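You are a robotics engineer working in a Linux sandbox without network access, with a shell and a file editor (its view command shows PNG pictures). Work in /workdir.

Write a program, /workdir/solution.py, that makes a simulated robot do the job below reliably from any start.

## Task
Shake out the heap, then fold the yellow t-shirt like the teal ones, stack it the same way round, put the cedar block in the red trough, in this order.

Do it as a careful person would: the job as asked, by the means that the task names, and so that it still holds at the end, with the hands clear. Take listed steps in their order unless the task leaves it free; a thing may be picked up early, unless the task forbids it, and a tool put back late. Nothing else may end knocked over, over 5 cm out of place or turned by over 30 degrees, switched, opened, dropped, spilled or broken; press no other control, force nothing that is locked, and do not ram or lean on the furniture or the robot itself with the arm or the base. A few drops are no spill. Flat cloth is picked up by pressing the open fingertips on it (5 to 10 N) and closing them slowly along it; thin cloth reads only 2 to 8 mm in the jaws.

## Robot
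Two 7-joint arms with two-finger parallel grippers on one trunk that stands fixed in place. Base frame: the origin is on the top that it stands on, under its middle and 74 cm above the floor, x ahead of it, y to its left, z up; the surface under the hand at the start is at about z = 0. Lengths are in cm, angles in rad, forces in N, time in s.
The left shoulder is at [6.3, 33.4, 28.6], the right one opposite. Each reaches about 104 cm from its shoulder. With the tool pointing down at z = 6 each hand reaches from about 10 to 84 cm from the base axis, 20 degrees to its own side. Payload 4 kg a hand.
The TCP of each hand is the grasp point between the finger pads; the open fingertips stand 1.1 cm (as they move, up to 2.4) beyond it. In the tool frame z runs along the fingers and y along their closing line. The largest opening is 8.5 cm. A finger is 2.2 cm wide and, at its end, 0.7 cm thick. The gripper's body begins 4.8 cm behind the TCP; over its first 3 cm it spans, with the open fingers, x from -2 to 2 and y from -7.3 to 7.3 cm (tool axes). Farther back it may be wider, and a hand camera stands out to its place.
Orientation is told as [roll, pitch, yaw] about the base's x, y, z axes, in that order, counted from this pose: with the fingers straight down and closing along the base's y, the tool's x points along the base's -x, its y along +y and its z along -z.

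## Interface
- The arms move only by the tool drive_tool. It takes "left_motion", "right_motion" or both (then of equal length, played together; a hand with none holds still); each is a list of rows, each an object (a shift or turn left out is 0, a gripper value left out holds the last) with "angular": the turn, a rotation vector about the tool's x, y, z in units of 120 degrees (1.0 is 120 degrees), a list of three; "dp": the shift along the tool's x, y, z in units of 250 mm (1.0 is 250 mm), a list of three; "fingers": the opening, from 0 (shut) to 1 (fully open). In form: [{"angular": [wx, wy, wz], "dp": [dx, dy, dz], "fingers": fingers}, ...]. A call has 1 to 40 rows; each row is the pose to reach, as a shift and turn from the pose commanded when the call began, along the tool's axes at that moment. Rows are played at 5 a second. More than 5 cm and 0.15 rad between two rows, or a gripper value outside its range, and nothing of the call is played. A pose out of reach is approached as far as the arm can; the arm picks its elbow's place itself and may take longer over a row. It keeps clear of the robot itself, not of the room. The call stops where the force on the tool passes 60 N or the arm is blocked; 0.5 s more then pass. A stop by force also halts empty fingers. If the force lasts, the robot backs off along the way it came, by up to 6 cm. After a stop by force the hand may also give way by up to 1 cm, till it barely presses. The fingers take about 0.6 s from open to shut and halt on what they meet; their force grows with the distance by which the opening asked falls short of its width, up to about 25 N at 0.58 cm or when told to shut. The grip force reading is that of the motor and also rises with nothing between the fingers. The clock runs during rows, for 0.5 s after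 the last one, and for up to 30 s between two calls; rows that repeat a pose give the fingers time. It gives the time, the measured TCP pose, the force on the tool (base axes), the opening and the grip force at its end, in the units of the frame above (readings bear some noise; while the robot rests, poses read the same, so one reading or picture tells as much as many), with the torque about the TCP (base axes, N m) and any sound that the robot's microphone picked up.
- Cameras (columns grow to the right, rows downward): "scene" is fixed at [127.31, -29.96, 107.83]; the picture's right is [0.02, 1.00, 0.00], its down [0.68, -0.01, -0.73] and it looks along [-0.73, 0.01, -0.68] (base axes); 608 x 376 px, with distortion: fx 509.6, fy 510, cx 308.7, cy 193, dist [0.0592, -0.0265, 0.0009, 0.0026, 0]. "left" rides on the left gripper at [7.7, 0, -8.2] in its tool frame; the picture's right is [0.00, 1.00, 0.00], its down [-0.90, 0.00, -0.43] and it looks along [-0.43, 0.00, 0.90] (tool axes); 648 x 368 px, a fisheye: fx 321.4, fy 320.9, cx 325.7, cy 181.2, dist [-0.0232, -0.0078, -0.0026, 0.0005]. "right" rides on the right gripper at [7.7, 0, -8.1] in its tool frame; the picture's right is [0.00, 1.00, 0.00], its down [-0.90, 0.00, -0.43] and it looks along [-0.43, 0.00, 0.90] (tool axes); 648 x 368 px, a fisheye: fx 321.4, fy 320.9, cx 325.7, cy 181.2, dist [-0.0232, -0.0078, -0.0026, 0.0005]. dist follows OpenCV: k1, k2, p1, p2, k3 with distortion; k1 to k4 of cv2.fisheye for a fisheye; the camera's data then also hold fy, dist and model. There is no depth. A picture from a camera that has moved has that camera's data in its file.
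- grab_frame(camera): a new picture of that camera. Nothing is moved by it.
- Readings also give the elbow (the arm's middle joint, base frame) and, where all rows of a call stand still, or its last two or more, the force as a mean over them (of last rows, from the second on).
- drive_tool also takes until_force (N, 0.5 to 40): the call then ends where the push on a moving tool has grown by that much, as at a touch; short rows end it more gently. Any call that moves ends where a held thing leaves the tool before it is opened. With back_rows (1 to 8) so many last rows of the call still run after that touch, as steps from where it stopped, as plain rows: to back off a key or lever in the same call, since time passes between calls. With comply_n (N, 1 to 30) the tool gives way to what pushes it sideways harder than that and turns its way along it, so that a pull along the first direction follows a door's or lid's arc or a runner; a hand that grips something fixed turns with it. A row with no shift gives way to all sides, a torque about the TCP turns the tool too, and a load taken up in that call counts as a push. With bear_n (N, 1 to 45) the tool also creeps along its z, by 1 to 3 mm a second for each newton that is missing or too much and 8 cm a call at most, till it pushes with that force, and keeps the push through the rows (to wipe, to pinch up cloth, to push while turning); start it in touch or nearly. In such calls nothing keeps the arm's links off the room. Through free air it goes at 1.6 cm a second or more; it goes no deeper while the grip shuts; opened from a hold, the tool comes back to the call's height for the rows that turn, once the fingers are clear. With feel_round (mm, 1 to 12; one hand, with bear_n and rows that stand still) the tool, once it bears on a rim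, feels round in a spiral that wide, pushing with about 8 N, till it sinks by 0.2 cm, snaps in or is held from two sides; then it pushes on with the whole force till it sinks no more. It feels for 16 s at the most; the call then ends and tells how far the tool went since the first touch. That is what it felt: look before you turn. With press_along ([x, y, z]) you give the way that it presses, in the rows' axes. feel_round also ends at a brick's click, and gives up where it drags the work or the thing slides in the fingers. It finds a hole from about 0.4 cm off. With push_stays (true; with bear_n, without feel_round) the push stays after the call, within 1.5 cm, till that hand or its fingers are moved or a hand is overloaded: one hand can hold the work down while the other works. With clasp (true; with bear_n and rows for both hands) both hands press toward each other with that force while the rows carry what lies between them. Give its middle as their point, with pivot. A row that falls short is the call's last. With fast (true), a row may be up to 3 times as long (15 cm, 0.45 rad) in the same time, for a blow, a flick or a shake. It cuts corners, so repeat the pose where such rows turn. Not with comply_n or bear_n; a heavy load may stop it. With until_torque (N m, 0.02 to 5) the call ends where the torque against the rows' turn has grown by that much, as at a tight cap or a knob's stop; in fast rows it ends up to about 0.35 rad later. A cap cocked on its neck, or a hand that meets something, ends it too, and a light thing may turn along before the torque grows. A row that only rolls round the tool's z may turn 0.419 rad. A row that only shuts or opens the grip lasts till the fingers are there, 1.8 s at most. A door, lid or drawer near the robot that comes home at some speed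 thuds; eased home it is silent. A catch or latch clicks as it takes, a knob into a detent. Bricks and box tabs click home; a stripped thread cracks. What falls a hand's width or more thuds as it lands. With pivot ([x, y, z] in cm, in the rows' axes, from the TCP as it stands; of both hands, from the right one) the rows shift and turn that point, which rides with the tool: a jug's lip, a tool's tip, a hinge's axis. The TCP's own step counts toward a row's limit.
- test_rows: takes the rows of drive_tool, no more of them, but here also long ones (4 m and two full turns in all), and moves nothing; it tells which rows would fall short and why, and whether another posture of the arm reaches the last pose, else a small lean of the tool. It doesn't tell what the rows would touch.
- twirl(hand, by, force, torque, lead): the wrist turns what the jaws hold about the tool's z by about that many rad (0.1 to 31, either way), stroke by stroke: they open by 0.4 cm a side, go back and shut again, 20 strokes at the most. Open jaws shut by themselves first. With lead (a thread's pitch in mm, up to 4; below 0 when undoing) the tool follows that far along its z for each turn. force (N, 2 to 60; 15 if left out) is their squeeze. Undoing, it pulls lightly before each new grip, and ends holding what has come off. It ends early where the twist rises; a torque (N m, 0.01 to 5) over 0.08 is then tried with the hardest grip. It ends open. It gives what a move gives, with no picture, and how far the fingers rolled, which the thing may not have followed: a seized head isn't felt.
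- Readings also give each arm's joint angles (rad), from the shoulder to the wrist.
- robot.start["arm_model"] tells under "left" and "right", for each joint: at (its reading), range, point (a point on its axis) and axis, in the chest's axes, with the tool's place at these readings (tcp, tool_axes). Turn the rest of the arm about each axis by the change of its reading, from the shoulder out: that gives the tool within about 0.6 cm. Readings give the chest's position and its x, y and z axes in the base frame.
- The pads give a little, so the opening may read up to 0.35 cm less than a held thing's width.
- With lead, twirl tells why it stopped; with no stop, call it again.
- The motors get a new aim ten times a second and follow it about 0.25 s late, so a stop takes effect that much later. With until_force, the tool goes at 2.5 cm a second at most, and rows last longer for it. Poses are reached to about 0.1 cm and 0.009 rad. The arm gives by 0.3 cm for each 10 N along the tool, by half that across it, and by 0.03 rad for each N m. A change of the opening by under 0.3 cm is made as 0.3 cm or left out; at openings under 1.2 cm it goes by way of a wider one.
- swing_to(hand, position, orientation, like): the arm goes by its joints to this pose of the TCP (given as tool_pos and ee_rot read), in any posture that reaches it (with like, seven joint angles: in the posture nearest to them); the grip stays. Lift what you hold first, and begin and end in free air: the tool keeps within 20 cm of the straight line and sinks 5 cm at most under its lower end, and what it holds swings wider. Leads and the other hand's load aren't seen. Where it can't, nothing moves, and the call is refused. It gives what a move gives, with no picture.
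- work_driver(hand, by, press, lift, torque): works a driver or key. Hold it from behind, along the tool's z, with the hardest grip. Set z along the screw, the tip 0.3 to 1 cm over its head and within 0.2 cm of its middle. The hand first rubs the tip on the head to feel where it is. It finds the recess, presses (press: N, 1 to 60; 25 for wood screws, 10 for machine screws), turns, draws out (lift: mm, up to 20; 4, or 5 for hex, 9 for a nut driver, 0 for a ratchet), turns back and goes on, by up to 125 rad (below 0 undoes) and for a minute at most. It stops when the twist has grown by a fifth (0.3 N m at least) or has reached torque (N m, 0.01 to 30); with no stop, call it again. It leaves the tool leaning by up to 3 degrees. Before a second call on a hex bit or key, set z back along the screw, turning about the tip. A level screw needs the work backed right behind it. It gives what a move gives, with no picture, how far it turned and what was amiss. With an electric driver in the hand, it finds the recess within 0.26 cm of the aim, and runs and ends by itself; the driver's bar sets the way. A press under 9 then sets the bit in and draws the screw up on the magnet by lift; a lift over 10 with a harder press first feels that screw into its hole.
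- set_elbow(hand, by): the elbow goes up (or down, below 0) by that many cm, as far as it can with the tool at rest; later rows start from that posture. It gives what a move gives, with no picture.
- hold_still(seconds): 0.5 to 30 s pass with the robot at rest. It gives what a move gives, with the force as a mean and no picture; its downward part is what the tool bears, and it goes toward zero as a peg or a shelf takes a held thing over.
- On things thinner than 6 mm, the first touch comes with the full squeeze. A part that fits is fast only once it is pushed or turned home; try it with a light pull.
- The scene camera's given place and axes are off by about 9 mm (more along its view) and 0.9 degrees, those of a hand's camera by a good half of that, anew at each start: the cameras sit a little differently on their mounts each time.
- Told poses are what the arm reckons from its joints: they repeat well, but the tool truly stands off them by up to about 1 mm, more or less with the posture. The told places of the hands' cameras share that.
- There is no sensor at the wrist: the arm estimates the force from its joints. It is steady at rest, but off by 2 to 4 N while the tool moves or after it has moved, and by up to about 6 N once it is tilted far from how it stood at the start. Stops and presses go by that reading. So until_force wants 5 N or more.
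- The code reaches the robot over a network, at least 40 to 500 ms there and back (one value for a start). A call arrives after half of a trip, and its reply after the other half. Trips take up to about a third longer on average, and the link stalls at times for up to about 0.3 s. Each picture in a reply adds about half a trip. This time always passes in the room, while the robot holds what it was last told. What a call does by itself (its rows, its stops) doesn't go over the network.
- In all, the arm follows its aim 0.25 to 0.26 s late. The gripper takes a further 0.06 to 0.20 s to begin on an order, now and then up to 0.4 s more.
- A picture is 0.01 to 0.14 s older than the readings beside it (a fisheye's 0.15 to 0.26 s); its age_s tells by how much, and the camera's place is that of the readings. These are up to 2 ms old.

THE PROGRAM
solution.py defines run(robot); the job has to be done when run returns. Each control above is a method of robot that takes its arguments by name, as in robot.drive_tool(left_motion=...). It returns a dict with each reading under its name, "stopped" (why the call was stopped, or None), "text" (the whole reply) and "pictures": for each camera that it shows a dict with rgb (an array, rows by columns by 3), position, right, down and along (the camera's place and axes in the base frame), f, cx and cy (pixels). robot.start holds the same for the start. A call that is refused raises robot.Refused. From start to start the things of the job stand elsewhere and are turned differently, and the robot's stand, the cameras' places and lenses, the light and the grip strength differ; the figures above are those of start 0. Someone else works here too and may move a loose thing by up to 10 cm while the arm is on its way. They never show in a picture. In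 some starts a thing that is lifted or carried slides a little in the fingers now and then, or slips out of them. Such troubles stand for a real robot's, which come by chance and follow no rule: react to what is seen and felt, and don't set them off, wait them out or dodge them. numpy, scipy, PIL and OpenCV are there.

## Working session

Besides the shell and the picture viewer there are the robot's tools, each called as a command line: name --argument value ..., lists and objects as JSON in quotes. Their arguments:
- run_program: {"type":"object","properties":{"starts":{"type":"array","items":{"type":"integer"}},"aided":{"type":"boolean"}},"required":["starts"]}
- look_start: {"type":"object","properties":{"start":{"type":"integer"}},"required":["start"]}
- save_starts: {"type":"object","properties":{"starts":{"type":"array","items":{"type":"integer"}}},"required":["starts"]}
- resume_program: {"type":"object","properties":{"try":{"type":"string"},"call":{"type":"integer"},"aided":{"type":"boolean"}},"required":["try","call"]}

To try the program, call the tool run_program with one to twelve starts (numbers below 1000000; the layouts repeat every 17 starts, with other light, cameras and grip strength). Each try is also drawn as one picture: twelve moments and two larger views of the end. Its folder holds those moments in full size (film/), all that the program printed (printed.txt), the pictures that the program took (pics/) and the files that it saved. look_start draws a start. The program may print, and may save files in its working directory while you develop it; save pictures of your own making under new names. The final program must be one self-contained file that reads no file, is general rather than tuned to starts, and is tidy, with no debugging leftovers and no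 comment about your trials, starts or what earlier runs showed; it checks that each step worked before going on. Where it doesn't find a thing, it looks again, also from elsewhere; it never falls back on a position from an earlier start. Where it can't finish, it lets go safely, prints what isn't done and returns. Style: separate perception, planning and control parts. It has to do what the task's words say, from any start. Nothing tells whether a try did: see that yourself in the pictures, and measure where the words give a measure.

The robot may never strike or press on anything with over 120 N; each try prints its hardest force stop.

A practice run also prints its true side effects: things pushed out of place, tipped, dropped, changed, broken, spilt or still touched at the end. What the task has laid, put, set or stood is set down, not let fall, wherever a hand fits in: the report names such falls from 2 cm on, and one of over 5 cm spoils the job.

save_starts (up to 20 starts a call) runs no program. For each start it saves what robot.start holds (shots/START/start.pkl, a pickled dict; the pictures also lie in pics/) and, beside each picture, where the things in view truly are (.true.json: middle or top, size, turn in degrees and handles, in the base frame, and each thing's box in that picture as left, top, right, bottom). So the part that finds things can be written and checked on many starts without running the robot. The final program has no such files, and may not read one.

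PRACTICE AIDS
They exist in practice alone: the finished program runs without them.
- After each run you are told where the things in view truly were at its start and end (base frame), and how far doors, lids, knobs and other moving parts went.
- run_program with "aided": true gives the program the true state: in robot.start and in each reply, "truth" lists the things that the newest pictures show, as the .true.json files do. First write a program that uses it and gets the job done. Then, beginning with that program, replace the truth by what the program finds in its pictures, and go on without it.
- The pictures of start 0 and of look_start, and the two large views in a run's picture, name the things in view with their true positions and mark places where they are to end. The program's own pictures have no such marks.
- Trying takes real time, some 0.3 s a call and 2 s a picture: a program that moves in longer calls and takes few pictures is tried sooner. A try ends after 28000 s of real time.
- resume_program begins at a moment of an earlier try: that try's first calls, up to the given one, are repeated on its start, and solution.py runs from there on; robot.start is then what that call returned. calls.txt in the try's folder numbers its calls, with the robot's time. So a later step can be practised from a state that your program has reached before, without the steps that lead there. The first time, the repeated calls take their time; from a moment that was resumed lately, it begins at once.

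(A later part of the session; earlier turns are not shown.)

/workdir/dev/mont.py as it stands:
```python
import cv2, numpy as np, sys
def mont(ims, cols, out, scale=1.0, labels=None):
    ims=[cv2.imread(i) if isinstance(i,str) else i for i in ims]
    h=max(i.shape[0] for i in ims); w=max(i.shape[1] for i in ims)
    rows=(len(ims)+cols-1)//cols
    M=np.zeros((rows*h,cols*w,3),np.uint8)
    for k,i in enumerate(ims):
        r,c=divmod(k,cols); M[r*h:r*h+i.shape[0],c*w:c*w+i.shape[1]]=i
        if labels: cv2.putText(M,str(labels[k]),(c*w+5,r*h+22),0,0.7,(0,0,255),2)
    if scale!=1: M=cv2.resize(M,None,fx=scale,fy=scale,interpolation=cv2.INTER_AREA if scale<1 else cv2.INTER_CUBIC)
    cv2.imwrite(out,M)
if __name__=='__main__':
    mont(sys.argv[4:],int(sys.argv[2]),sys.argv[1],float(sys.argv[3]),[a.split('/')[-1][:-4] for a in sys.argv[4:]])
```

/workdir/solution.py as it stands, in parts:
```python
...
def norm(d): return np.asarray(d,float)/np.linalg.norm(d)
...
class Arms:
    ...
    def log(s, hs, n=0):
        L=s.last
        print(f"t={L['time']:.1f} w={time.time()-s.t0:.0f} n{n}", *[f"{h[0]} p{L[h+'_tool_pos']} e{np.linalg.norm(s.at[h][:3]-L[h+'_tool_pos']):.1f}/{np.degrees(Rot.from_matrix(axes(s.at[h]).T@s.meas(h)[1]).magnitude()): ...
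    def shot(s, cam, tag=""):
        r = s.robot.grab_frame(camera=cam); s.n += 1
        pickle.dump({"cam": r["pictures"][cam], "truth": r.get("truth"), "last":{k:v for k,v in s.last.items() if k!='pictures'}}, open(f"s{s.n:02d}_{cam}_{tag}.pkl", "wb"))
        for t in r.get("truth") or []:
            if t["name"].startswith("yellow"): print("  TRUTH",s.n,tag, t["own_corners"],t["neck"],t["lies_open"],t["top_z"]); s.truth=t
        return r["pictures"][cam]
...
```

View /workdir/dev/m0.png

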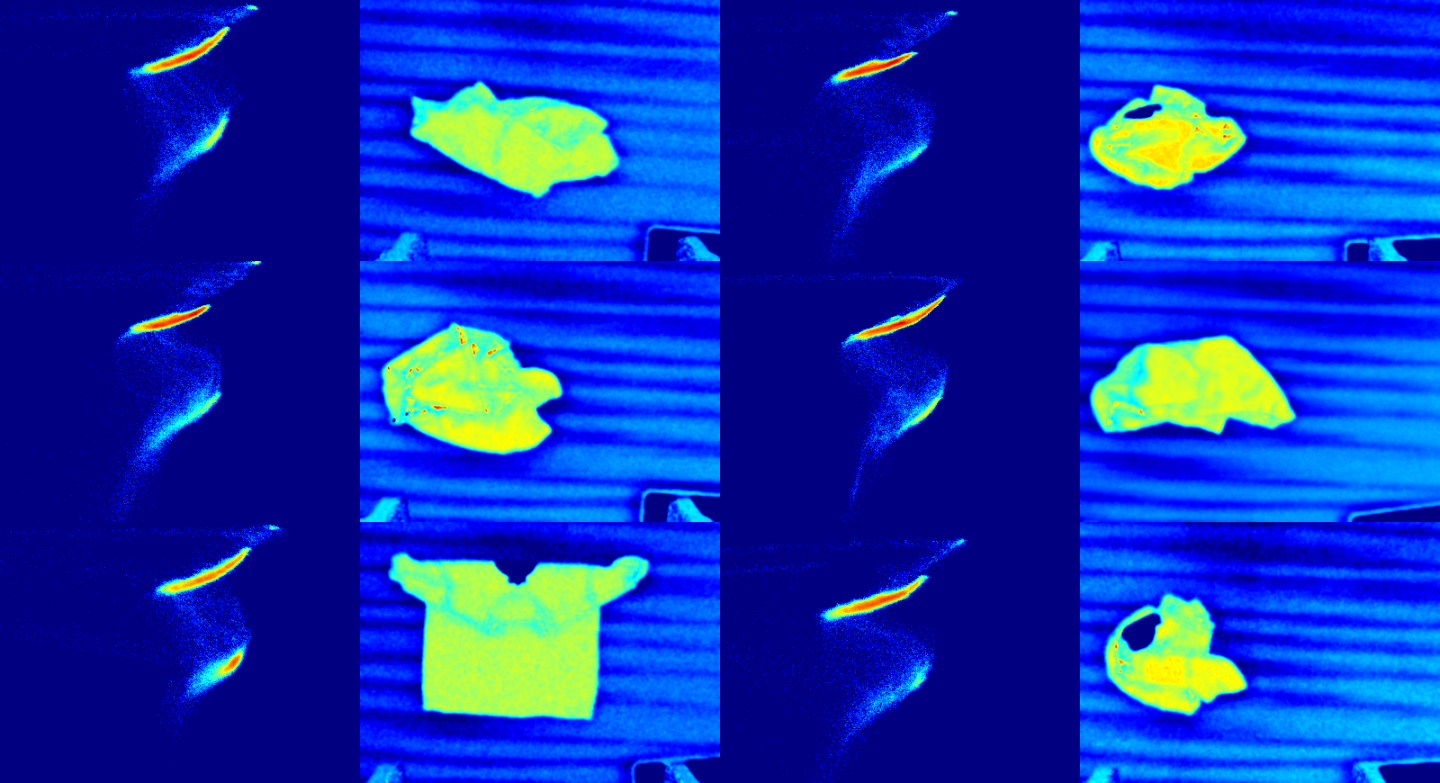

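```bash
cd /workdir; mkdir -p src; cat > src/10_geometry.py <<'E'
"""Shake out the yellow t-shirt, fold it like the teal ones, stack it, put the block in the trough.

Lengths are in cm and angles in degrees. A tool pose is [x, y, z, yaw, lean_x, lean_y]: the
fingers point down, turned by yaw, and then lean toward the heading of (lean_x, lean_y).
"""
import cv2
import numpy as np
from scipy import ndimage, optimize
from scipy.spatial import cKDTree
from scipy.spatial.transform import Rotation

# ======================================================================================
# Geometry of the robot and of its work table
# ======================================================================================

HANDS = ("left", "right")
OTHER = {"left": "right", "right": "left"}
SHOULDER = {"left": np.array([6.0, 33.0]), "right": np.array([6.0, -33.0])}
FINGERS_DOWN = np.diag([-1.0, 1.0, -1.0])
CAMERA_IN_TOOL = np.array([7.7, 0.0, -8.2])
FULL_OPENING = 8.5


def unit(angle):
    return np.array([np.cos(np.radians(angle)), np.sin(np.radians(angle))])


def heading(vector):
    return float(np.degrees(np.arctan2(vector[1], vector[0])))


def length(vector):
    return np.linalg.norm(vector, axis=-1)


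def normed(vector):
    return np.asarray(vector, float) / max(length(vector), 1e-9)


def left_of(vector):
    return np.array([-vector[1], vector[0]])


def nearest_turn(angle, to, period=360.0):
    """The angle, shifted by whole periods to lie nearest to another one."""
    return to + (angle - to + period / 2) % period - period / 2


# The robot is mounted aslant on its table: U runs along the table, V across it.
U, V = unit(-45.0), unit(45.0)
FAR_EDGE = 50.0  # along V; beyond it furniture stands higher than the table


def table_point(u, v):
    return u * U + v * V


def pose(xy, z, yaw, lean=(0.0, 0.0)):
    return np.array([xy[0], xy[1], z, yaw, lean[0], lean[1]], float)


def at_height(tool_pose, z):
    return np.r_[tool_pose[:2], z, tool_pose[3:]]


def shifted(tool_pose, shift):
    return tool_pose + np.r_[shift, np.zeros(6 - len(shift))]


def lean_matrix(lean):
    return Rotation.from_rotvec([lean[1], -lean[0], 0.0], degrees=True).as_matrix()


def tool_axes(tool_pose):
    spin = Rotation.from_euler("z", tool_pose[3], degrees=True).as_matrix()
    return lean_matrix(tool_pose[4:]) @ spin @ FINGERS_DOWN


def tip_reach(opening):
    """How far the fingertips stand beyond the TCP; they swing on an arc as they close."""
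    link = 5.7
    return 2.4 - link + np.sqrt(link ** 2 - (opening / 2 - 0.55) ** 2)


E
cat > src/20_perception.py <<'E'
# ======================================================================================
# Perception
# ======================================================================================

def project(camera, points):
    """Pixel columns and rows of points in the base frame; negative where out of view."""
    ray = np.asarray(points, float) - camera["position"]
    x, y, z = (ray @ np.asarray(camera[axis]) for axis in ("right", "down", "along"))
    k = camera["dist"]
    if camera["model"] == "fisheye":
        radius = np.maximum(np.hypot(x, y), 1e-9)
        angle = np.arctan2(radius, z)
        scale = angle * np.polyval([k[3], k[2], k[1], k[0], 1.0], angle ** 2) / radius
        a, b, seen = x * scale, y * scale, angle < 1.05
    else:
        x, y = x / np.maximum(z, 1e-6), y / np.maximum(z, 1e-6)
        r2 = x * x + y * y
        scale = np.polyval([k[4], k[1], k[0], 1.0], r2)
        a = x * scale + 2 * k[2] * x * y + k[3] * (r2 + 2 * x * x)
        b = y * scale + 2 * k[3] * x * y + k[2] * (r2 + 2 * y * y)
        seen = r2 < 1.5
    return (np.where(seen, camera["f"] * a + camera["cx"], -99.0),
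            np.where(seen, camera["fy"] * b + camera["cy"], -99.0))


class TopView:
    """A picture redrawn as a map of one level plane, with U to the right and V upward."""

    def __init__(self, camera, centre, half_size, z, cell=0.15):
        self.camera, self.cell, self.z = camera, cell, z
        half_u, half_v = np.broadcast_to(half_size, 2)
        self.origin = np.asarray(centre) - half_u * U + half_v * V
        rows, columns = np.mgrid[:int(2 * half_v / cell), :int(2 * half_u / cell)]
        self.xy = self.to_base(np.dstack([columns, rows]))
        source = project(camera, np.dstack([self.xy, np.full(rows.shape, z)]))
        self.rgb = cv2.remap(np.ascontiguousarray(camera["rgb"]), source[0].astype(np.float32),
                             source[1].astype(np.float32), cv2.INTER_LINEAR)
        smooth = cv2.GaussianBlur(self.rgb.astype(np.float32), (0, 0), 0.8)
        red, green, blue = np.moveaxis(np.log(smooth + 4.0), 2, 0)
        self.lit = smooth.max(axis=2) > 35
        self.brightness = green
        self.redness, self.warmth = red - green, green - blue

    def to_base(self, cells):
        cells = np.asarray(cells, float) * self.cell
        return self.origin + cells[..., :1] * U - cells[..., 1:] * V

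    def to_cells(self, points):
        offset = (np.asarray(points) - self.origin) / self.cell
        return np.stack([offset @ U, -offset @ V], axis=-1)

    def sample(self, layer, points):
        cells = self.to_cells(points)
        return ndimage.map_coordinates(layer.astype(np.float32, copy=False),
                                       [cells[..., 1], cells[..., 0]], order=1, mode="nearest")

    def area(self, mask):
        return float(np.count_nonzero(mask)) * self.cell ** 2

    def morph(self, mask, operation, diameter):
        size = int(diameter / self.cell) | 1
        kernel = cv2.getStructuringElement(cv2.MORPH_ELLIPSE, (size, size))
        return cv2.morphologyEx(mask.astype(np.uint8), operation, kernel) > 0

    def blobs(self, mask, least_area):
        """The filled connected parts of a mask, largest first."""
        contours, _ = cv2.findContours(mask.astype(np.uint8), cv2.RETR_EXTERNAL,
                                       cv2.CHAIN_APPROX_NONE)
        large = [c for c in contours if cv2.contourArea(c) * self.cell ** 2 >= least_area]
        return [cv2.drawContours(np.zeros(mask.shape, np.uint8), [c], 0, 1, -1) > 0
                for c in sorted(large, key=cv2.contourArea, reverse=True)]

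    def outline(self, blob):
        contours, _ = cv2.findContours(blob.astype(np.uint8), cv2.RETR_EXTERNAL,
                                       cv2.CHAIN_APPROX_NONE)
        return self.to_base(max(contours, key=len)[:, 0])

    def wood_colour(self):
        """Redness and yellowness of the table, against which the camera's cast is judged."""
        yellowness = self.warmth - self.redness
        wood = self.lit & (self.redness > 0.03) & (self.redness < 0.45) & (self.warmth > 0.1)
        wood &= (yellowness > -0.1) & (yellowness < 0.36)
        if not wood.any():
            return 0.2, 0.15
        return float(np.median(self.redness[wood])), float(np.median(yellowness[wood]))


class Cloth:
    """The yellow shirt as a top view shows it."""

    def __init__(self, view, mask, printed):
        self.view, self.mask, self.printed = view, mask, printed
        self.points = view.xy[mask]
        self.outline = view.outline(mask)
        self.area = view.area(mask)
        self.centre = self.points.mean(axis=0)

    def inward(self, point, radius=4.0):
        """The direction from a point of the outline into the cloth."""
        distance = length(self.points - point)
        return normed(self.points[distance < distance.min() + radius].mean(axis=0) - point)


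def find_cloth(view):
    wood_red, wood_yellow = view.wood_colour()
    yellow = view.lit & (view.warmth - view.redness > wood_yellow + 0.2)
    yellow &= view.redness < wood_red + 0.17
    yellow = view.morph(yellow, cv2.MORPH_OPEN, 0.5)
    parts = view.blobs(yellow, 30.0)
    if not parts:
        return None
    red = view.lit & (view.redness > wood_red + 0.3) & (view.redness > view.warmth + 0.1)
    rim = view.morph(parts[0], cv2.MORPH_DILATE, 2.0)
    printed = np.zeros_like(red)
    for patch in view.blobs(red, 0.5):
        if view.area(patch) < 60.0 and view.sample(rim, view.outline(patch)).mean() > 0.4:
            printed |= patch
    joined = view.morph(yellow | printed, cv2.MORPH_CLOSE, 1.3)
    return Cloth(view, view.blobs(joined, 30.0)[0], printed)


E
cat > src/40_control.py <<'E'
# ======================================================================================
# Control
# ======================================================================================

class StepFailed(Exception):
    """A step did not have the effect that it was meant to have."""


class Leg:
    """One straight stretch of a move: goal poses and openings by hand."""

    def __init__(self, poses=None, openings=None, rows=1):
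        self.poses, self.openings, self.rows = poses or {}, openings or {}, rows


class Arms:
    """Moves in the base frame, on top of the robot's tool-frame rows."""

    PARKED = {"left": pose((30, 44), 32, 190), "right": pose((46, -42), 32, 170)}

    def __init__(self, robot):
        self.robot, self.reading = robot, robot.start
        self.yaw = {h: heading(self.position(h)[:2] - SHOULDER[h]) + 180.0 for h in HANDS}

    def position(self, hand):
        return np.array(self.reading[hand + "_tool_pos"], float)

    def axes(self, hand):
        return Rotation.from_euler("xyz", self.reading[hand + "_ee_rot"]).as_matrix() @ FINGERS_DOWN

    def opening(self, hand):
        return self.reading[hand + "_opening"]

    def pose(self, hand):
        axes = self.axes(hand)
        lean = normed(axes[:2, 2]) * np.degrees(np.arccos(np.clip(-axes[2, 2], -1, 1)))
        yaw = heading((lean_matrix(lean).T @ axes @ FINGERS_DOWN)[:, 0])
        return np.r_[self.position(hand), nearest_turn(yaw, self.yaw[hand]), lean]

    def poses(self, hands):
        return {hand: self.pose(hand) for hand in hands}

    def _paths(self, legs, step, turn):
        hands = [h for h in HANDS if any(h in leg.poses or h in leg.openings for leg in legs)]
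        now, paths = self.poses(hands), {hand: [] for hand in hands}
        for leg in legs:
            change = {h: leg.poses.get(h, now[h]) - now[h] for h in hands}
            need = [max(length(c[:3]) / step, (abs(c[3]) + length(c[4:])) / turn)
                    for c in change.values()]
            count = max(leg.rows, int(np.ceil(max(need))))
            for h in hands:
                paths[h] += [(now[h] + change[h] * (k + 1) / count, leg.openings.get(h))
                             for k in range(count)]
                now[h] = now[h] + change[h]
        return paths

    def _rows(self, hand, path):
        origin, to_tool, rows = self.position(hand), self.axes(hand).T, []
        for goal, opening in path:
            turn = Rotation.from_matrix(to_tool @ tool_axes(goal)).as_rotvec(degrees=True)
            row = {"dp": (to_tool @ (goal[:3] - origin) / 25.0).tolist(),
                   "angular": (turn / 120.0).tolist()}
            if opening is not None:
                row["fingers"] = float(np.clip(opening / FULL_OPENING, 0.0, 1.0))
            rows.append(row)
        return rows

    def can_drive(self, *legs):
        paths = self._paths(legs, 12.0, 25.0)
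        motion = {h + "_motion": self._rows(h, path[:40]) for h, path in paths.items()}
        return "short" not in self.robot.test_rows(**motion)["text"]

    def drive(self, *legs, step=4.5, slack=3.0, **options):
        """Plays the legs. Fails where a hand ends off its goal, unless a touch is to end it."""
        pace = 3 if options.get("fast") else 1
        paths = self._paths(legs, step * pace, 7.5 * pace)
        for first in range(0, len(next(iter(paths.values()))), 40):
            part = {hand: path[first:first + 40] for hand, path in paths.items()}
            self.reading = self.robot.drive_tool(
                **{h + "_motion": self._rows(h, path) for h, path in part.items()}, **options)
            self.yaw.update({h: path[-1][0][3] for h, path in part.items()})
            if "until_force" in options and self.reading["stopped"]:
                return
            off = max(length(path[-1][0][:3] - self.position(h)) for h, path in part.items())
            if off > slack:
                raise StepFailed(self.reading["stopped"] or "a hand fell short of its goal")

    def travel(self, hand, goal):
        """Takes a hand through free air to a pose, arriving with the elbow up."""
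        if length(self.pose(hand) - goal) < 1.0:
            return
        bearing = heading(goal[:2] - SHOULDER[hand])
        side = 1.0 if hand == "left" else -1.0
        like = [-side * np.radians(bearing), 0.5, 0.0, 1.5, 0.0, 1.1,
                side * np.radians(np.clip(180.0 + bearing - goal[3], -170.0, 170.0))]
        orientation = Rotation.from_matrix(tool_axes(goal) @ FINGERS_DOWN).as_euler("xyz")
        try:
            self.reading = self.robot.swing_to(hand=hand, position=goal[:3].tolist(),
                                               orientation=orientation.tolist(),
                                               like=[float(q) for q in like])
            self.yaw[hand] = goal[3]
        except self.robot.Refused:
            self.drive(Leg({hand: goal}))
        if length(self.position(hand) - goal[:3]) > 2.0:
            raise StepFailed("a hand did not arrive")

    def park(self, hand):
        self.travel(hand, self.PARKED[hand])

    def set_opening(self, hands, opening):
        if any(abs(self.opening(hand) - opening) > 0.4 for hand in hands):
            self.drive(Leg(openings=dict.fromkeys(hands, opening)))

    def picture(self, camera):
        return self.robot.grab_frame(camera=camera)["pictures"][camera]

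    def holds_cloth(self, hand):
        return 0.08 < self.opening(hand) < 3.0

    def check_hold(self, hands):
        if not all(self.holds_cloth(hand) for hand in hands):
            raise StepFailed("the cloth is not in the fingers")

    def pinch(self, goals, opening=4.0, surface=0.7, force=7.0):
        """From above the goals: presses the open fingertips on the cloth and closes them."""
        spread = dict.fromkeys(goals, opening)
        touch = surface + tip_reach(opening)
        self.drive(*(Leg({h: at_height(goal, z) for h, goal in goals.items()}, spread)
                     for z in (touch + 6.0, touch + 1.5, touch)))
        here = self.poses(goals)
        closing = [Leg({h: shifted(here[h], [0, 0, 0, 0.6 * (-1) ** k]) for h in goals},
                       dict.fromkeys(goals, width))
                   for k, width in enumerate([*np.arange(opening - 0.8, 0.1, -0.8), 0, 0, 0])]
        self.drive(Leg(openings=spread, rows=2), *closing, bear_n=force, slack=5.0)

    def release(self, hands, opening=4.0, clear=24.0):
        here = self.poses(hands)
        self.drive(Leg(openings=dict.fromkeys(hands, opening)),
                   Leg({h: shifted(p, -4.0 * tool_axes(p)[:, 2]) for h, p in here.items()}, rows=2),
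                   Leg({h: at_height(shifted(p, -4.0 * tool_axes(p)[:, 2]), max(clear, p[2]))
                        for h, p in here.items()}))

    def shake(self, hands, stroke, times=2):
        here = self.poses(hands)
        legs = [Leg({h: shifted(p, share * np.asarray(stroke)) for h, p in here.items()})
                for share in (1, 1, 0, 0) * times]
        self.drive(*legs, fast=True, slack=6.0)


E
cat > dev/hook.py <<'E'

# ---- development hook ----
import time as _time, pickle as _pickle, os as _os, builtins as _b, traceback as _tb
def print(*a):
    with open("log.txt","a") as f: _b.print(*a,file=f)
class _Proxy:
    def __init__(s,r):
        s._r=r; s.Refused=r.Refused; s.start=r.start; s.n=0; s.k=0; s.t0=_time.time(); s.truth=None; s.tag=""; s.all={}
        if "left_tool_pos" not in s.start: s.start=s.hold_still(seconds=.5)
        s._truth(s.start)
    def _truth(s,r):
        for t in r.get("truth") or []:
            s.all[t["name"]]=t
            if t["name"].startswith("yellow"): s.truth=t
    def __getattr__(s,name):
        def f(**kw):
            s.k+=1
            try: r=getattr(s._r,name)(**kw)
            except s.Refused as e: print(f"#{s.k} {name} REFUSED",str(e)[:200]); raise
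            if name=="grab_frame":
                s.n+=1; s._truth(r); c=kw["camera"]
                _pickle.dump({"cam":r["pictures"][c],"truth":r.get("truth"),"call":s.k},open(f"s{s.n:02d}_{c}_{s.tag}.pkl","wb"))
                t=s.truth if r.get("truth") else None
                print(f"#{s.k} SHOT {s.n} {c} {s.tag}", *( [t.get("own_corners"),t.get("neck"),t.get("lies_open"),t.get("top_z")] if t else []))
            elif name=="test_rows":
                if "short" in r["text"]: print(f"#{s.k} test:",r["text"][:160])
            else:
                hs=[h for h in HANDS if h+"_motion" in kw or kw.get("hand")==h]
                ex=[l[:170] for l in r["text"].split("\n") if not l.startswith(("time","left_","right_","chest","left joints","right joints","stops so far"))]
                print(f"#{s.k} {name[:5]} t{r['time']:.0f} w{_time.time()-s.t0:.0f}",*[f"{h[0]}{np.round(r[h+'_tool_pos'],1).tolist()} f{r[h+'_ft_force']} o{r[h+'_opening']} g{r[h+'_gripper_force']:.0f} q{np.round(r[h+'_joint angles'],1)[[0,2,6]].tolist()}".replace(", ",",") for h in hs],*(["!!",*ex] if ex else []))
            return r
        return f
_run=run
def run(robot):
    try: _run(_Proxy(robot))
    except Exception: print("CRASH",_tb.format_exc())
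E
cat > dev/x_common.py <<'E'
def hand_extent(yaw):
    """How far the upright hand reaches toward the far edge."""
    hull=np.array([[10.5,3],[10.5,-3],[2,7.3],[2,-7.3],[-2,7.3],[-2,-7.3],[-4.8,0]])
    return float((hull@tool_axes(pose((0,0),0,yaw))[:2,:2].T@V).max())
def yaw_for(h,xy,close_dir,pref=None):
    mid=heading(np.asarray(xy)-SHOULDER[h])+180
    pref=mid if pref is None else pref
    want=heading(close_dir)+90
    c=[y for y in want+np.arange(-540,541,10) if abs(y-mid)<150 and xy@V+hand_extent(y)<FAR_EDGE]
    if not c: return None
    return min(c,key=lambda y:abs(nearest_turn(y,want,180)-want)*8+abs(y-pref))
def view_pose(target,height,yaw,lean):
    P=pose((0,0),0,yaw,lean); P[:3]=np.r_[target,height]-tool_axes(P)@CAMERA_IN_TOOL; return P
def look(A,tag="",z=.6):
    A.park("left"); A.travel("right",view_pose(table_point(27,26),56,225,18*V)); A.set_opening(["right"],8.5)
    A.robot.tag=tag
    return find_cloth(TopView(A.picture("right"),table_point(30,21),(42,34),z))
def grasp_two(A,pts,dirs,end=135,w=4.0,orders=None,**kw):
    for order in orders or sorted([(0,1),(1,0)],key=lambda o:pts[o[1]][1]-pts[o[0]][1]):
        sep=nearest_turn(heading(pts[order[0]]-pts[order[1]]),90)
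        yaws={h:yaw_for(h,pts[i],dirs[i],.5*(heading(pts[i]-SHOULDER[h])+180)+.5*(heading(table_point(26,25)-SHOULDER[h])+180+sep-(sep if end is None else end))) for h,i in zip(HANDS,order)}
        if None in yaws.values(): continue
        T={h:pose(pts[i],20,yaws[h]) for h,i in zip(HANDS,order)}
        A.travel("right",T["right"]); A.travel("left",T["left"])
        A.pinch(T,w,**kw); return T
    raise StepFailed("no grasp")
class Pair:
    def __init__(s,A):
        s.A=A; s.T=A.poses(HANDS); d=s.T["left"][:2]-s.T["right"][:2]
        s.sep=nearest_turn(heading(d),90); s.D=length(d); s.mid=(s.T["left"][:2]+s.T["right"][:2])/2
    def leg(s,c,z,ang,D=None):
        D=D or s.D
        return Leg({h:pose(c+sg*D/2*unit(ang),z,s.T[h][3]+ang-s.sep,max(0,z-30)*1.3*normed(c-SHOULDER[h])) for h,sg in zip(HANDS,(1,-1))})
def hang_two(A,ang=135,span=None,toward=1,L=38,end=None,H=44):
    P=Pair(A); c=table_point(26,22)
    A.drive(*[P.leg(P.mid+(c-P.mid)*t,12+(H-12)*t**.7,P.sep+(ang-P.sep)*t) for t in np.linspace(0,1,5)])
    A.check_hold(HANDS)
    if span is None:
        A.drive(P.leg(c,H,ang,min(P.D+20,52)),until_force=5,step=1)
        P.D=length(A.position("left")-A.position("right"))-1.6; print("stretched",P.D)
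    else: P.D=span
    A.drive(P.leg(c,H,ang))
    d=unit(ang-90)*toward
    A.shake(HANDS,np.r_[7*d,-5])
    A.check_hold(HANDS)
    e=c+d*(18 if toward>0 else 13) if end is None else end
    A.drive(P.leg(e-d*(L-2),L+1,ang),P.leg(e-d*5,6,ang),P.leg(e,3.2,ang))
    A.release(HANDS)
E
cat > dev/x4.py <<'E'
def run(robot):
    A=Arms(robot)
    C=look(A,"a")
    pts=[C.outline[(C.outline@(-V+sg*U)).argmax()] for sg in (-1,1)]
    pts=[C.outline[np.where(C.outline@V<25,C.outline@(-V+sg*U),-99).argmax()] for sg in (-1,1)]
    dirs=[C.inward(p) for p in pts]
    grasp_two(A,[p+2.2*d for p,d in zip(pts,dirs)],dirs)
    hang_two(A)
    C=look(A,"faceup")
    A.travel("right",view_pose(table_point(27,18),42,225,18*V)); A.picture("right")
    T=np.array(robot.truth["own_corners"])[:,:2]; N=np.array(robot.truth["neck"][:2])
    up=normed(N-T[:2].mean(0)); side=left_of(up); pts=[]; P=C.points
    for sg in (1,-1):
        Q=P[abs((P-N)@side-sg*11.5)<.5]; pts.append(Q[(Q@up).argmax()]-1.8*up)
    grasp_two(A,pts,[up,up]); hang_two(A,ang=180,end=np.array([34.,17]))
    C=look(A,"turned")
    T=np.array(robot.truth["own_corners"])[:,:2]; N=np.array(robot.truth["neck"][:2])
    up=normed(N-T[:2].mean(0)); side=left_of(up); pts=[]; P=C.points
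    for sg in (-1,1):
        Q=P[abs((P-N)@side-sg*11.5)<.5]; pts.append(Q[(Q@up).argmax()]-1.8*up)
    grasp_two(A,pts,[up,up],orders=[(0,1)]); hang_two(A,toward=-1,end=table_point(25,9))
    C=look(A,"canon")
E
cat > dev/b.sh <<'E'
#!/bin/bash
cd /workdir; cat src/[1-4]*.py "$@" dev/hook.py > solution.py; python3 -c "import ast;ast.parse(open('solution.py').read())"; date
E
cat > dev/o.py <<'E'
# ortho montage of saved shots:  o.py cols scale files...   (env RAW=1: raw pictures; WIN=u,v,hu,hv; Z)
import sys,pickle,glob,os; sys.path.insert(0,'/workdir/dev')
from mont import mont
for f in sorted(glob.glob('/workdir/src/[12]*.py')): exec(open(f).read())
ims=[];ls=[]; W=[float(v) for v in os.environ.get('WIN','29,23,33,30').split(',')]; sc=float(sys.argv[2])
for f in sys.argv[3:]:
    d=pickle.load(open(f,'rb')); c=d['cam']
    if c['model']!='fisheye' or 'raw' in f or os.environ.get('RAW'): o=cv2.resize(c['rgb'],None,fx=sc,fy=sc,interpolation=cv2.INTER_AREA if sc<1 else cv2.INTER_CUBIC)
    else:
        tv=TopView(c,table_point(*W[:2]),W[2:],float(os.environ.get('Z',.6)),.15/sc); o=tv.rgb; px=lambda p:tuple(int(v) for v in tv.to_cells(np.array(p[:2])))
        for u in range(-10,90,10):
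            for v in range(-30,56,10): cv2.circle(o,px(table_point(u,v)),2 if u*v==0 else 1,(0,0,255),-1)
        for t in d['truth'] or []:
            if t['name'].startswith('yellow'):
                for k,p in zip('hHSsn',t['own_corners']+[t['neck']]):
                    cv2.circle(o,px(p),2,(255,0,255),-1); cv2.putText(o,k,px(p),0,.45,(160,0,255),1)
    o=np.ascontiguousarray(o[...,::-1]); cv2.putText(o,f.split('/')[-2].split('start')[-1][:9]+' '+f.split('/')[-1][1:-4].replace('_right','').replace('_left',''),(2,12),0,.42,(0,0,0),1); ims.append(o)
mont(ims,int(sys.argv[1]),'/workdir/dev/m0.png')
E
chmod +x dev/b.sh; dev/b.sh dev/x_common.py dev/x4.py
```

```text
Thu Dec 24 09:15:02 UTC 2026
```

resume_program --try "005_start6" --call 33 --aided true

```text
start 6: the program ran to its end; ended at 153 s after 29 calls; force stops 0; side effects: none; picture: runs/006_start6/film.png
truly, at the start (base frame, cm): yellow t-shirt middle [11.1, -18.0, 3.5], its own corners (two of the hem, then the upper outer ends) [[15.8, -10.2, 1.5], [9.0, -15.2, 0.2], [1.0, -17.8, 0.1], [20.2, -21.5, 0.4]], the middle of its top edge [7.9, -26.9, 0.4], 22% lying open; cedar block middle [52.7, -61.9, 1.2], turned 128.0 degrees; red trough top [45.0, -35.8, 0.4], turned -41.0 degrees; folded teal t-shirt middle [34.5, -48.4, 3.4], turned -40.0 degrees; folded teal t-shirt middle [34.4, -47.5, 1.4], turned -42.0 degrees; drawer tray middle [37.1, -44.9, 0.9], turned -41.0 degrees; orange napkin middle [69.7, -45.9, 1.8], its own corners [[69.0, -43.9, 0.1], [78.8, -40.4, 0.1], [62.8, -51.3, 4.0], [59.1, -54.5, 0.1]], 22% lying open
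truly, at the end (base frame, cm): yellow t-shirt middle [33.7, 5.6, 0.6], its own corners (two of the hem, then the upper outer ends) [[47.1, -13.6, 0.2], [20.6, -12.1, 0.9], [14.0, 13.0, 2.3], [55.1, 13.8, 0.7]], the middle of its top edge [33.5, 12.9, 0.8], 83% lying open; cedar block middle [52.7, -61.9, 1.2], turned 128.0 degrees; red trough top [45.0, -35.8, 0.4], turned -41.0 degrees; ironing board middle [74.3, 24.7, -30.1], turned 135.0 degrees; creased napkin middle [81.8, 16.8, 14.0], its own corners [[101.6, 16.4, 14.0], [83.7, 35.4, 14.0], [64.0, 17.6, 14.2], [81.8, -1.3, 14.0]], 100% lying open
```

```bash
cd /workdir; ls runs | tail -1; cut -c1-230 runs/006*/log.txt | head -32; grep -A9 -E "CRASH|!!|SHOT" runs/006*/log.txt | grep -E "CRASH|!!|SHOT|Error|Fail|line" | cut -c1-330| tail -n +3; python3 dev/o.py 3 1.2 runs/006*/s*.pkl
```

```text
006_start6
#1 swing t80 w4 l[30.0,44.0,32.0] f[2.5,-1.1,1.1] o4.53 g0 q[-0.6,-0.2,0.3]
#2 swing t81 w5 r[34.2,-4.0,45.8] f[0.2,0.0,1.8] o8.49 g0 q[0.3,-0.5,-0.0]
#3 SHOT 1 right a [[38.6, -15.1, 0.2], [20.2, 5.6, 0.3], [32.3, 24.1, 0.2], [62.1, -4.7, 0.9]] [40.7, 3.6, 0.6] 0.68 2.6
#4 swing t85 w10 r[39.6,-12.6,19.9] f[-1.4,1.1,0.4] o8.49 g0 q[0.3,-0.3,-0.8]
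#5 swing t89 w14 l[22.9,5.8,19.9] f[1.8,0.0,-1.2] o4.53 g0 q[0.6,-0.5,0.5]
#6 drive t90 w18 l[22.9,5.9,3.0] f[0.8,0.9,1.0] o4.05 g0 q[0.8,-0.2,0.2] r[39.6,-12.7,2.9] f[-0.9,0.4,1.1] o4.05 g0 q[0.4,-0.2,-0.9]
#7 drive t93 w51 l[23.0,5.7,2.6] f[1.6,-2.4,7.5] o0.37 g15 q[0.8,-0.2,0.2] r[39.6,-12.6,2.7] f[-0.9,0.2,6.2] o0.21 g40 q[0.4,-0.1,-0.9]
#8 drive t96 w89 l[25.4,5.9,43.7] f[-0.1,-0.6,-0.1] o0.37 g14 q[0.4,-0.4,0.7] r[42.8,-11.6,43.8] f[-0.5,1.2,0.1] o0.21 g41 q[0.2,-0.2,-0.5]
#9 drive t97 w97 l[24.5,6.8,43.7] f[3.7,-3.1,0.3] o0.37 g15 q[0.4,-0.4,0.7] r[43.6,-12.4,43.8] f[-2.5,2.9,-0.8] o0.21 g41 q[0.2,-0.2,-0.5] !! stopped in row 3 (left hand): the force on the tool changed by as much as was asked; the
stretched 25.46833020339452
#10 drive t98 w101 l[24.9,6.2,44.0] f[1.7,-1.0,0.2] o0.37 g15 q[0.4,-0.4,0.7] r[43.0,-11.9,44.0] f[-2.9,1.3,-0.7] o0.21 g41 q[0.2,-0.2,-0.5]
#11 drive t101 w120 l[24.9,6.2,43.9] f[0.5,-0.5,1.0] o0.37 g15 q[0.4,-0.4,0.7] r[43.0,-11.8,44.0] f[-0.8,2.0,1.6] o0.21 g41 q[0.2,-0.2,-0.5]
#12 drive t105 w141 l[37.6,18.8,3.2] f[1.3,-0.4,0.0] o0.37 g15 q[0.2,-0.3,0.7] r[55.8,0.8,3.2] f[-1.1,2.8,2.7] o0.21 g41 q[0.5,-0.2,-0.8]
#13 drive t108 w148 l[37.5,18.9,24.0] f[0.6,0.2,0.0] o3.96 g0 q[-0.1,-0.6,1.0] r[55.7,0.8,24.0] f[-0.5,-0.1,1.4] o4.0 g0 q[0.5,-0.2,-0.7]
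#14 swing t111 w150 l[30.0,43.9,32.0] f[0.6,0.2,0.3] o3.96 g0 q[-0.6,-0.2,0.3]
#15 swing t115 w152 r[34.1,-4.1,45.9] f[0.9,0.9,1.0] o4.0 g0 q[0.4,-0.4,-0.0]
#16 drive t116 w153 r[34.1,-4.1,45.8] f[0.0,-0.3,0.6] o8.51 g0 q[0.4,-0.4,-0.0]
#17 SHOT 2 right faceup [[54.7, -1.1, 0.7], [36.4, 18.2, 0.7], [15.1, 7.3, 0.2], [43.8, -22.3, 0.4]] [23.5, -11.5, 0.2] 0.85 2.3
#18 swing t119 w157 r[28.5,-9.8,31.8] f[-0.5,-0.1,2.6] o8.51 g0 q[0.7,-0.1,0.0]
#19 SHOT 3 right faceup [[54.7, -1.1, 0.7], [36.4, 18.2, 0.7], [15.1, 7.3, 0.2], [43.8, -22.3, 0.4]] [23.5, -11.5, 0.2] 0.85 2.3
#20 swing t124 w162 r[34.6,-16.4,20.0] f[-1.0,1.5,-0.2] o8.51 g0 q[0.2,-0.4,-1.5]
#21 swing t129 w166 l[19.3,-0.3,20.0] f[-0.9,0.4,-0.1] o3.96 g0 q[0.8,-0.4,-0.5]
#22 drive t130 w169 l[19.3,-0.4,2.8] f[0.0,0.1,0.2] o3.96 g0 q[1.0,-0.2,-0.7] r[34.6,-16.4,2.9] f[-1.0,0.4,1.2] o3.96 g0 q[0.4,-0.2,-1.7]
#23 drive t133 w183 l[19.4,-0.4,2.6] f[2.2,-1.9,7.6] o0.39 g11 q[1.0,-0.2,-0.7] r[34.7,-16.4,2.6] f[-0.9,2.2,7.4] o0.39 g10 q[0.4,-0.2,-1.7]
#24 drive t136 w201 l[23.1,-2.8,43.6] f[2.3,1.6,0.8] o0.37 g11 q[0.8,-0.3,-1.2] r[45.0,-2.7,43.6] f[-2.0,-0.3,-0.3] o0.39 g9 q[0.2,-0.6,-0.8]
#25 drive t138 w210 l[21.2,-2.7,43.6] f[4.0,2.6,-0.6] o0.37 g11 q[0.9,-0.4,-1.2] r[46.7,-2.6,43.7] f[-5.5,0.0,1.4] o0.39 g10 q[0.2,-0.6,-0.8] !! stopped in row 4 (left hand): the force on the tool changed by as much as was asked; 
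stretched 23.84009827025045
#26 drive t139 w213 l[21.8,-2.9,44.0] f[1.0,0.4,-0.1] o0.37 g11 q[0.9,-0.4,-1.2] r[46.1,-2.9,44.0] f[-1.1,-0.6,0.1] o0.37 g9 q[0.2,-0.6,-0.8]
#27 drive t141 w225 l[21.9,-3.0,44.0] f[1.1,1.0,-1.1] o0.37 g10 q[0.8,-0.4,-1.2] r[46.0,-3.0,44.0] f[-1.1,1.7,1.0] o0.37 g10 q[0.2,-0.5,-0.7]
#28 drive t151 w267 l[22.2,16.9,3.2] f[0.8,0.0,1.0] o0.37 g11 q[-1.5,-1.5,0.9] r[46.3,16.4,3.6] f[-6.2,-13.6,8.3] o0.39 g9 q[0.7,-0.4,-1.2]
#29 drive t153 w280 l[22.1,17.0,16.9] f[1.3,-2.2,0.4] o3.96 g0 q[-1.3,-1.1,0.6] r[46.3,17.4,19.5] f[0.5,0.7,-0.4] o4.0 g0 q[0.8,-0.4,-1.1] !! left hand out of reach, approached as far as the arm can: row 6 (row 6: the arm would me
CRASH Traceback (most recent call last):
#17 SHOT 2 right faceup [[54.7, -1.1, 0.7], [36.4, 18.2, 0.7], [15.1, 7.3, 0.2], [43.8, -22.3, 0.4]] [23.5, -11.5, 0.2] 0.85 2.3
#19 SHOT 3 right faceup [[54.7, -1.1, 0.7], [36.4, 18.2, 0.7], [15.1, 7.3, 0.2], [43.8, -22.3, 0.4]] [23.5, -11.5, 0.2] 0.85 2.3
#25 drive t138 w210 l[21.2,-2.7,43.6] f[4.0,2.6,-0.6] o0.37 g11 q[0.9,-0.4,-1.2] r[46.7,-2.6,43.7] f[-5.5,0.0,1.4] o0.39 g10 q[0.2,-0.6,-0.8] !! stopped in row 4 (left hand): the force on the tool changed by as much as was asked; the commanded pose now lies on the row's line, as far along as the tool got
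#29 drive t153 w280 l[22.1,17.0,16.9] f[1.3,-2.2,0.4] o3.96 g0 q[-1.3,-1.1,0.6] r[46.3,17.4,19.5] f[0.5,0.7,-0.4] o4.0 g0 q[0.8,-0.4,-1.1] !! left hand out of reach, approached as far as the arm can: row 6 (row 6: the arm would meet the robot's body; short by 2.9 cm and 0.0 rad)
CRASH Traceback (most recent call last):
  File "solution.py", line 459, in run
  File "solution.py", line 417, in run
  File "solution.py", line 402, in hang_two
```

View /workdir/dev/m0.png

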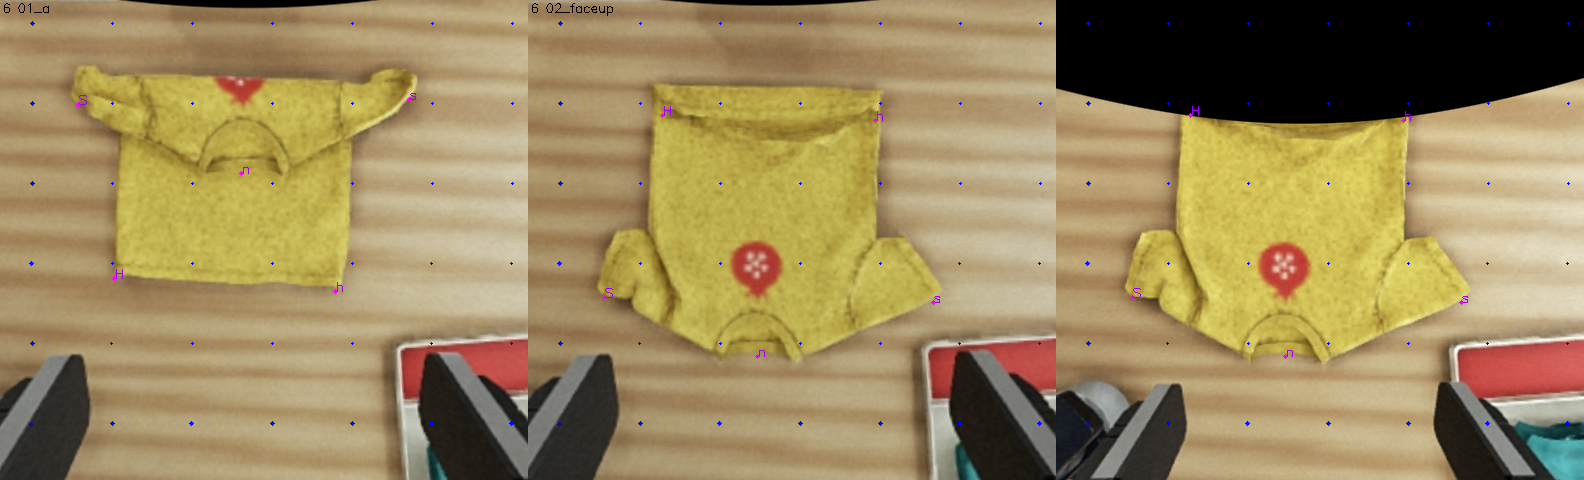

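```bash
cd /workdir; sed -n '1,2p;45,54p' runs/006_start6/calls.txt; cat > src/25_shirt.py <<'E'
# The shirt's pattern: x across from its middle, y from the hem to the collar.
HALF_PATTERN = np.array([(0, 0), (14.1, 0), (14.1, 23), (17.7, 23), (22.2, 29.8), (5, 38.5),
                         (3.5, 36.8), (0, 36.4)], float)


def resample(polygon, spacing):
    closed = np.vstack([polygon, polygon[:1]])
    run = np.r_[0.0, np.cumsum(length(np.diff(closed, axis=0)))]
    stations = np.arange(0.0, run[-1], spacing)
    return np.column_stack([np.interp(stations, run, closed[:, k]) for k in (0, 1)])


PATTERN = np.vstack([HALF_PATTERN, HALF_PATTERN[-2:0:-1] * [-1, 1]])
PATTERN_EDGE = resample(PATTERN, 0.5)


class Frame:
    """A place and direction on the table; y points to the collar."""

    def __init__(self, origin, up):
        self.origin, self.up = np.asarray(origin, float), normed(up)
        self.across = -left_of(self.up)

    def to_base(self, points):
        return self.origin + np.asarray(points, float) @ np.array([self.across, self.up])

    def to_local(self, points):
        return (np.asarray(points) - self.origin) @ np.array([self.across, self.up]).T


def fit_flat(cloth):
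    """Lays the pattern on the outline. Gives its frame and the misfit of each pattern point."""
    outline = resample(cloth.outline, 0.5)
    seen, drawn = cKDTree(cloth.outline), cKDTree(resample(PATTERN, 0.15))

    def frame_of(p):
        return Frame(p[:2] - 19.0 * unit(p[2]), unit(p[2]))

    def misfit(p):
        frame = frame_of(p)
        return np.r_[seen.query(frame.to_base(PATTERN_EDGE))[0], drawn.query(frame.to_local(outline))[0]]

    def cost(p):
        return np.mean(np.log1p(misfit(p) ** 2))

    guesses = sorted((np.r_[cloth.centre, angle] for angle in range(0, 360, 15)), key=cost)[:4]
    best = min((optimize.minimize(cost, guess, method="Nelder-Mead", options={
        "initial_simplex": guess + np.vstack([np.zeros(3), np.diag([2, 2, 8])]),
        "xatol": 0.05, "fatol": 1e-3}) for guess in guesses), key=lambda result: result.fun)
    return frame_of(best.x), misfit(best.x)


E
cat > dev/x5.py <<'E'
def edge_point(C,F,p,d):
    """where the line through the pattern point p along d leaves the cloth"""
    d=normed(d); Q=F.to_local(C.points)-p; Q=Q[(abs(Q@left_of(d))<.5)&(abs(Q@d)<5)]
    return np.asarray(p)+d*(Q@d).max()
def dirv(F,d): return F.to_base(normed(d))-F.origin
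def fold(A,pts,tos,heights,lean=35,zend=3.4,w=3.2,closing=None):
    d=normed(tos[0]-pts[0]+tos[1]-pts[1])
    T=grasp_two(A,pts,[d if closing is None else closing]*2,end=None,w=w)
    idx={h:int(np.argmin([length(T[h][:2]-p) for p in pts])) for h in HANDS}
    def leg(t):
        s=(1-np.cos(np.pi*t))/2
        return Leg({h:pose(pts[i]+(tos[i]-pts[i])*s,2.7+(zend-2.7)*s+heights[i]*np.sin(np.pi*t),T[h][3],-d*lean*t) for h,i in idx.items()})
    A.drive(*[leg(t) for t in np.linspace(0,.5,6)[1:]],step=3)
    A.robot.tag="raw"; A.picture("left"); A.picture("right")
    A.drive(*[leg(t) for t in np.linspace(.5,1,6)[1:]],step=3)
    A.release(HANDS,2.5)
def run(robot):
    A=Arms(robot)
    C=look(A,"a"); F,e=fit_flat(C); print("fit",F.origin,heading(F.up),e.mean(),e.max())
    ns=[normed([sg*.42,.9]) for sg in (-1,1)]
    pts=[F.to_base(edge_point(C,F,np.array([sg*11.,35.5]),n)-.9*n) for sg,n in zip((-1,1),ns)]
    grasp_two(A,pts,[F.up]*2,w=3.2); hang_two(A,toward=-1,end=table_point(25,10),span=length(pts[0]-pts[1]),L=35)
    for sg in (1,-1):
        C=look(A,"flat")
        if sg==1: F,e=fit_flat(C); print("fit",F.origin,heading(F.up),e.mean(),e.max())
        x=np.array([sg,0.])
        loc=[edge_point(C,F,np.array([sg*14.,2.0]),x),edge_point(C,F,np.array([sg*21.,28.5]),x)]
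        pts=[F.to_base(p-x*k) for p,k in zip(loc,(.9,1.3))]; tos=[F.to_base([sg*(18+k)-p[0],p[1]]) for p,k in zip(loc,(.9,1.3))]
        fold(A,pts,tos,[length(a-b)*.36 for a,b in zip(pts,tos)],lean=25)
    C=look(A,"strip")
    y=np.array([0,1.])
    loc=[edge_point(C,F,np.array([sg*7.3,37.]),y)-.9*y for sg in (1,-1)]
    pts=[F.to_base(p) for p in loc]; tos=[F.to_base([p[0],36.5-p[1]]) for p in loc]
    try: fold(A,pts,tos,[13,13],lean=0)
    except StepFailed as e: print("FAIL",e)
    C=look(A,"packet")
E
dev/b.sh dev/x_common.py dev/x5.py
```

```text
1 4.1 s drive_tool
2 6.9 s drive_tool
45 105.3 s drive_tool
46 108.5 s drive_tool
47 111.2 s swing_to
48 114.9 s swing_to
49 116.1 s drive_tool
50 116.2 s grab_frame
51 118.7 s swing_to
52 118.8 s grab_frame
53 123.9 s swing_to
54 128.7 s swing_to
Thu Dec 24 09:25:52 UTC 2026
```

resume_program --try "006_start6" --call 49 --aided true

```text
start 6: the program ran to its end; ended at 242 s after 54 calls; force stops 0; side effects: none; picture: runs/007_start6/film.png
truly, at the start (base frame, cm): yellow t-shirt middle [11.1, -18.0, 3.5], its own corners (two of the hem, then the upper outer ends) [[15.8, -10.2, 1.5], [9.0, -15.2, 0.2], [1.0, -17.8, 0.1], [20.2, -21.5, 0.4]], the middle of its top edge [7.9, -26.9, 0.4], 22% lying open; cedar block middle [52.7, -61.9, 1.2], turned 128.0 degrees; red trough top [45.0, -35.8, 0.4], turned -41.0 degrees; folded teal t-shirt middle [34.5, -48.4, 3.4], turned -40.0 degrees; folded teal t-shirt middle [34.4, -47.5, 1.4], turned -42.0 degrees; drawer tray middle [37.1, -44.9, 0.9], turned -41.0 degrees; orange napkin middle [69.7, -45.9, 1.8], its own corners [[69.0, -43.9, 0.1], [78.8, -40.4, 0.1], [62.8, -51.3, 4.0], [59.1, -54.5, 0.1]], 22% lying open
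truly, at the end (base frame, cm): yellow t-shirt middle [42.8, 6.9, 1.3], its own corners (two of the hem, then the upper outer ends) [[50.0, 8.7, 0.7], [43.0, 16.2, 0.4], [37.0, 10.2, 1.0], [44.3, 11.8, 1.5]], the middle of its top edge [48.5, 15.1, 0.2], 29% lying open; cedar block middle [52.7, -61.9, 1.2], turned 128.0 degrees; red trough top [45.0, -35.8, 0.4], turned -41.0 degrees
```

```bash
cd /workdir; cat > dev/s.sh <<'E'
#!/bin/bash
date; for d in "$@"; do echo "== $d"; grep -E "^[^# ]|!!|REFUSED|SHOT.*\[|test:" $d/log.txt | grep -v -E "changed by as much|raw" | sed -E 's/^(#[0-9]+) .*!!/\1 !!/' | cut -c1-${W:-200}; tail -3 $d/log.txt | grep -o " t[0-9]* w[0-9]*" | tail -1; done
E
chmod +x dev/s.sh; dev/s.sh runs/007*; python3 dev/o.py 4 .75 runs/007*/s*.pkl
```

```text
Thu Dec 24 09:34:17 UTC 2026
== runs/007_start6
#1 SHOT 1 right a [[54.7, -1.1, 0.7], [36.4, 18.2, 0.7], [15.1, 7.3, 0.2], [43.8, -22.3, 0.4]] [23.5, -11.5, 0.2] 0.85 2.3
fit [51.1217722  14.60886319] -136.01779162287198 1.0892221669504987 4.458939539625357
#14 SHOT 2 right flat [[57.1, 2.7, 1.4], [39.3, 20.8, 0.9], [19.9, 2.7, 0.1], [41.4, -23.1, 0.1]] [21.8, -13.2, 0.2] 0.9 2.4
fit [48.65848402 12.74151001] -134.94718927643518 0.6526167885257071 4.990312983409123
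#27 SHOT 5 right flat [[56.8, 2.7, 1.4], [43.1, 17.6, 1.1], [26.3, -3.3, 0.9], [41.4, -23.1, 0.1]] [21.5, -13.0, 0.2] 0.71 4.7
#40 SHOT 8 right strip [[51.0, 8.7, 1.8], [44.1, 17.2, 1.1], [25.9, -2.6, 0.9], [26.8, -7.4, 2.0]] [21.3, -12.8, 0.2] 0.54 4.7
#42 swing_to REFUSED it found no way there; nothing moved
#54 SHOT 11 right packet [[50.0, 8.7, 0.7], [43.0, 16.2, 0.4], [37.0, 10.2, 1.0], [44.3, 11.8, 1.5]] [48.5, 15.1, 0.2] 0.29 3.8
 t241 w321
```

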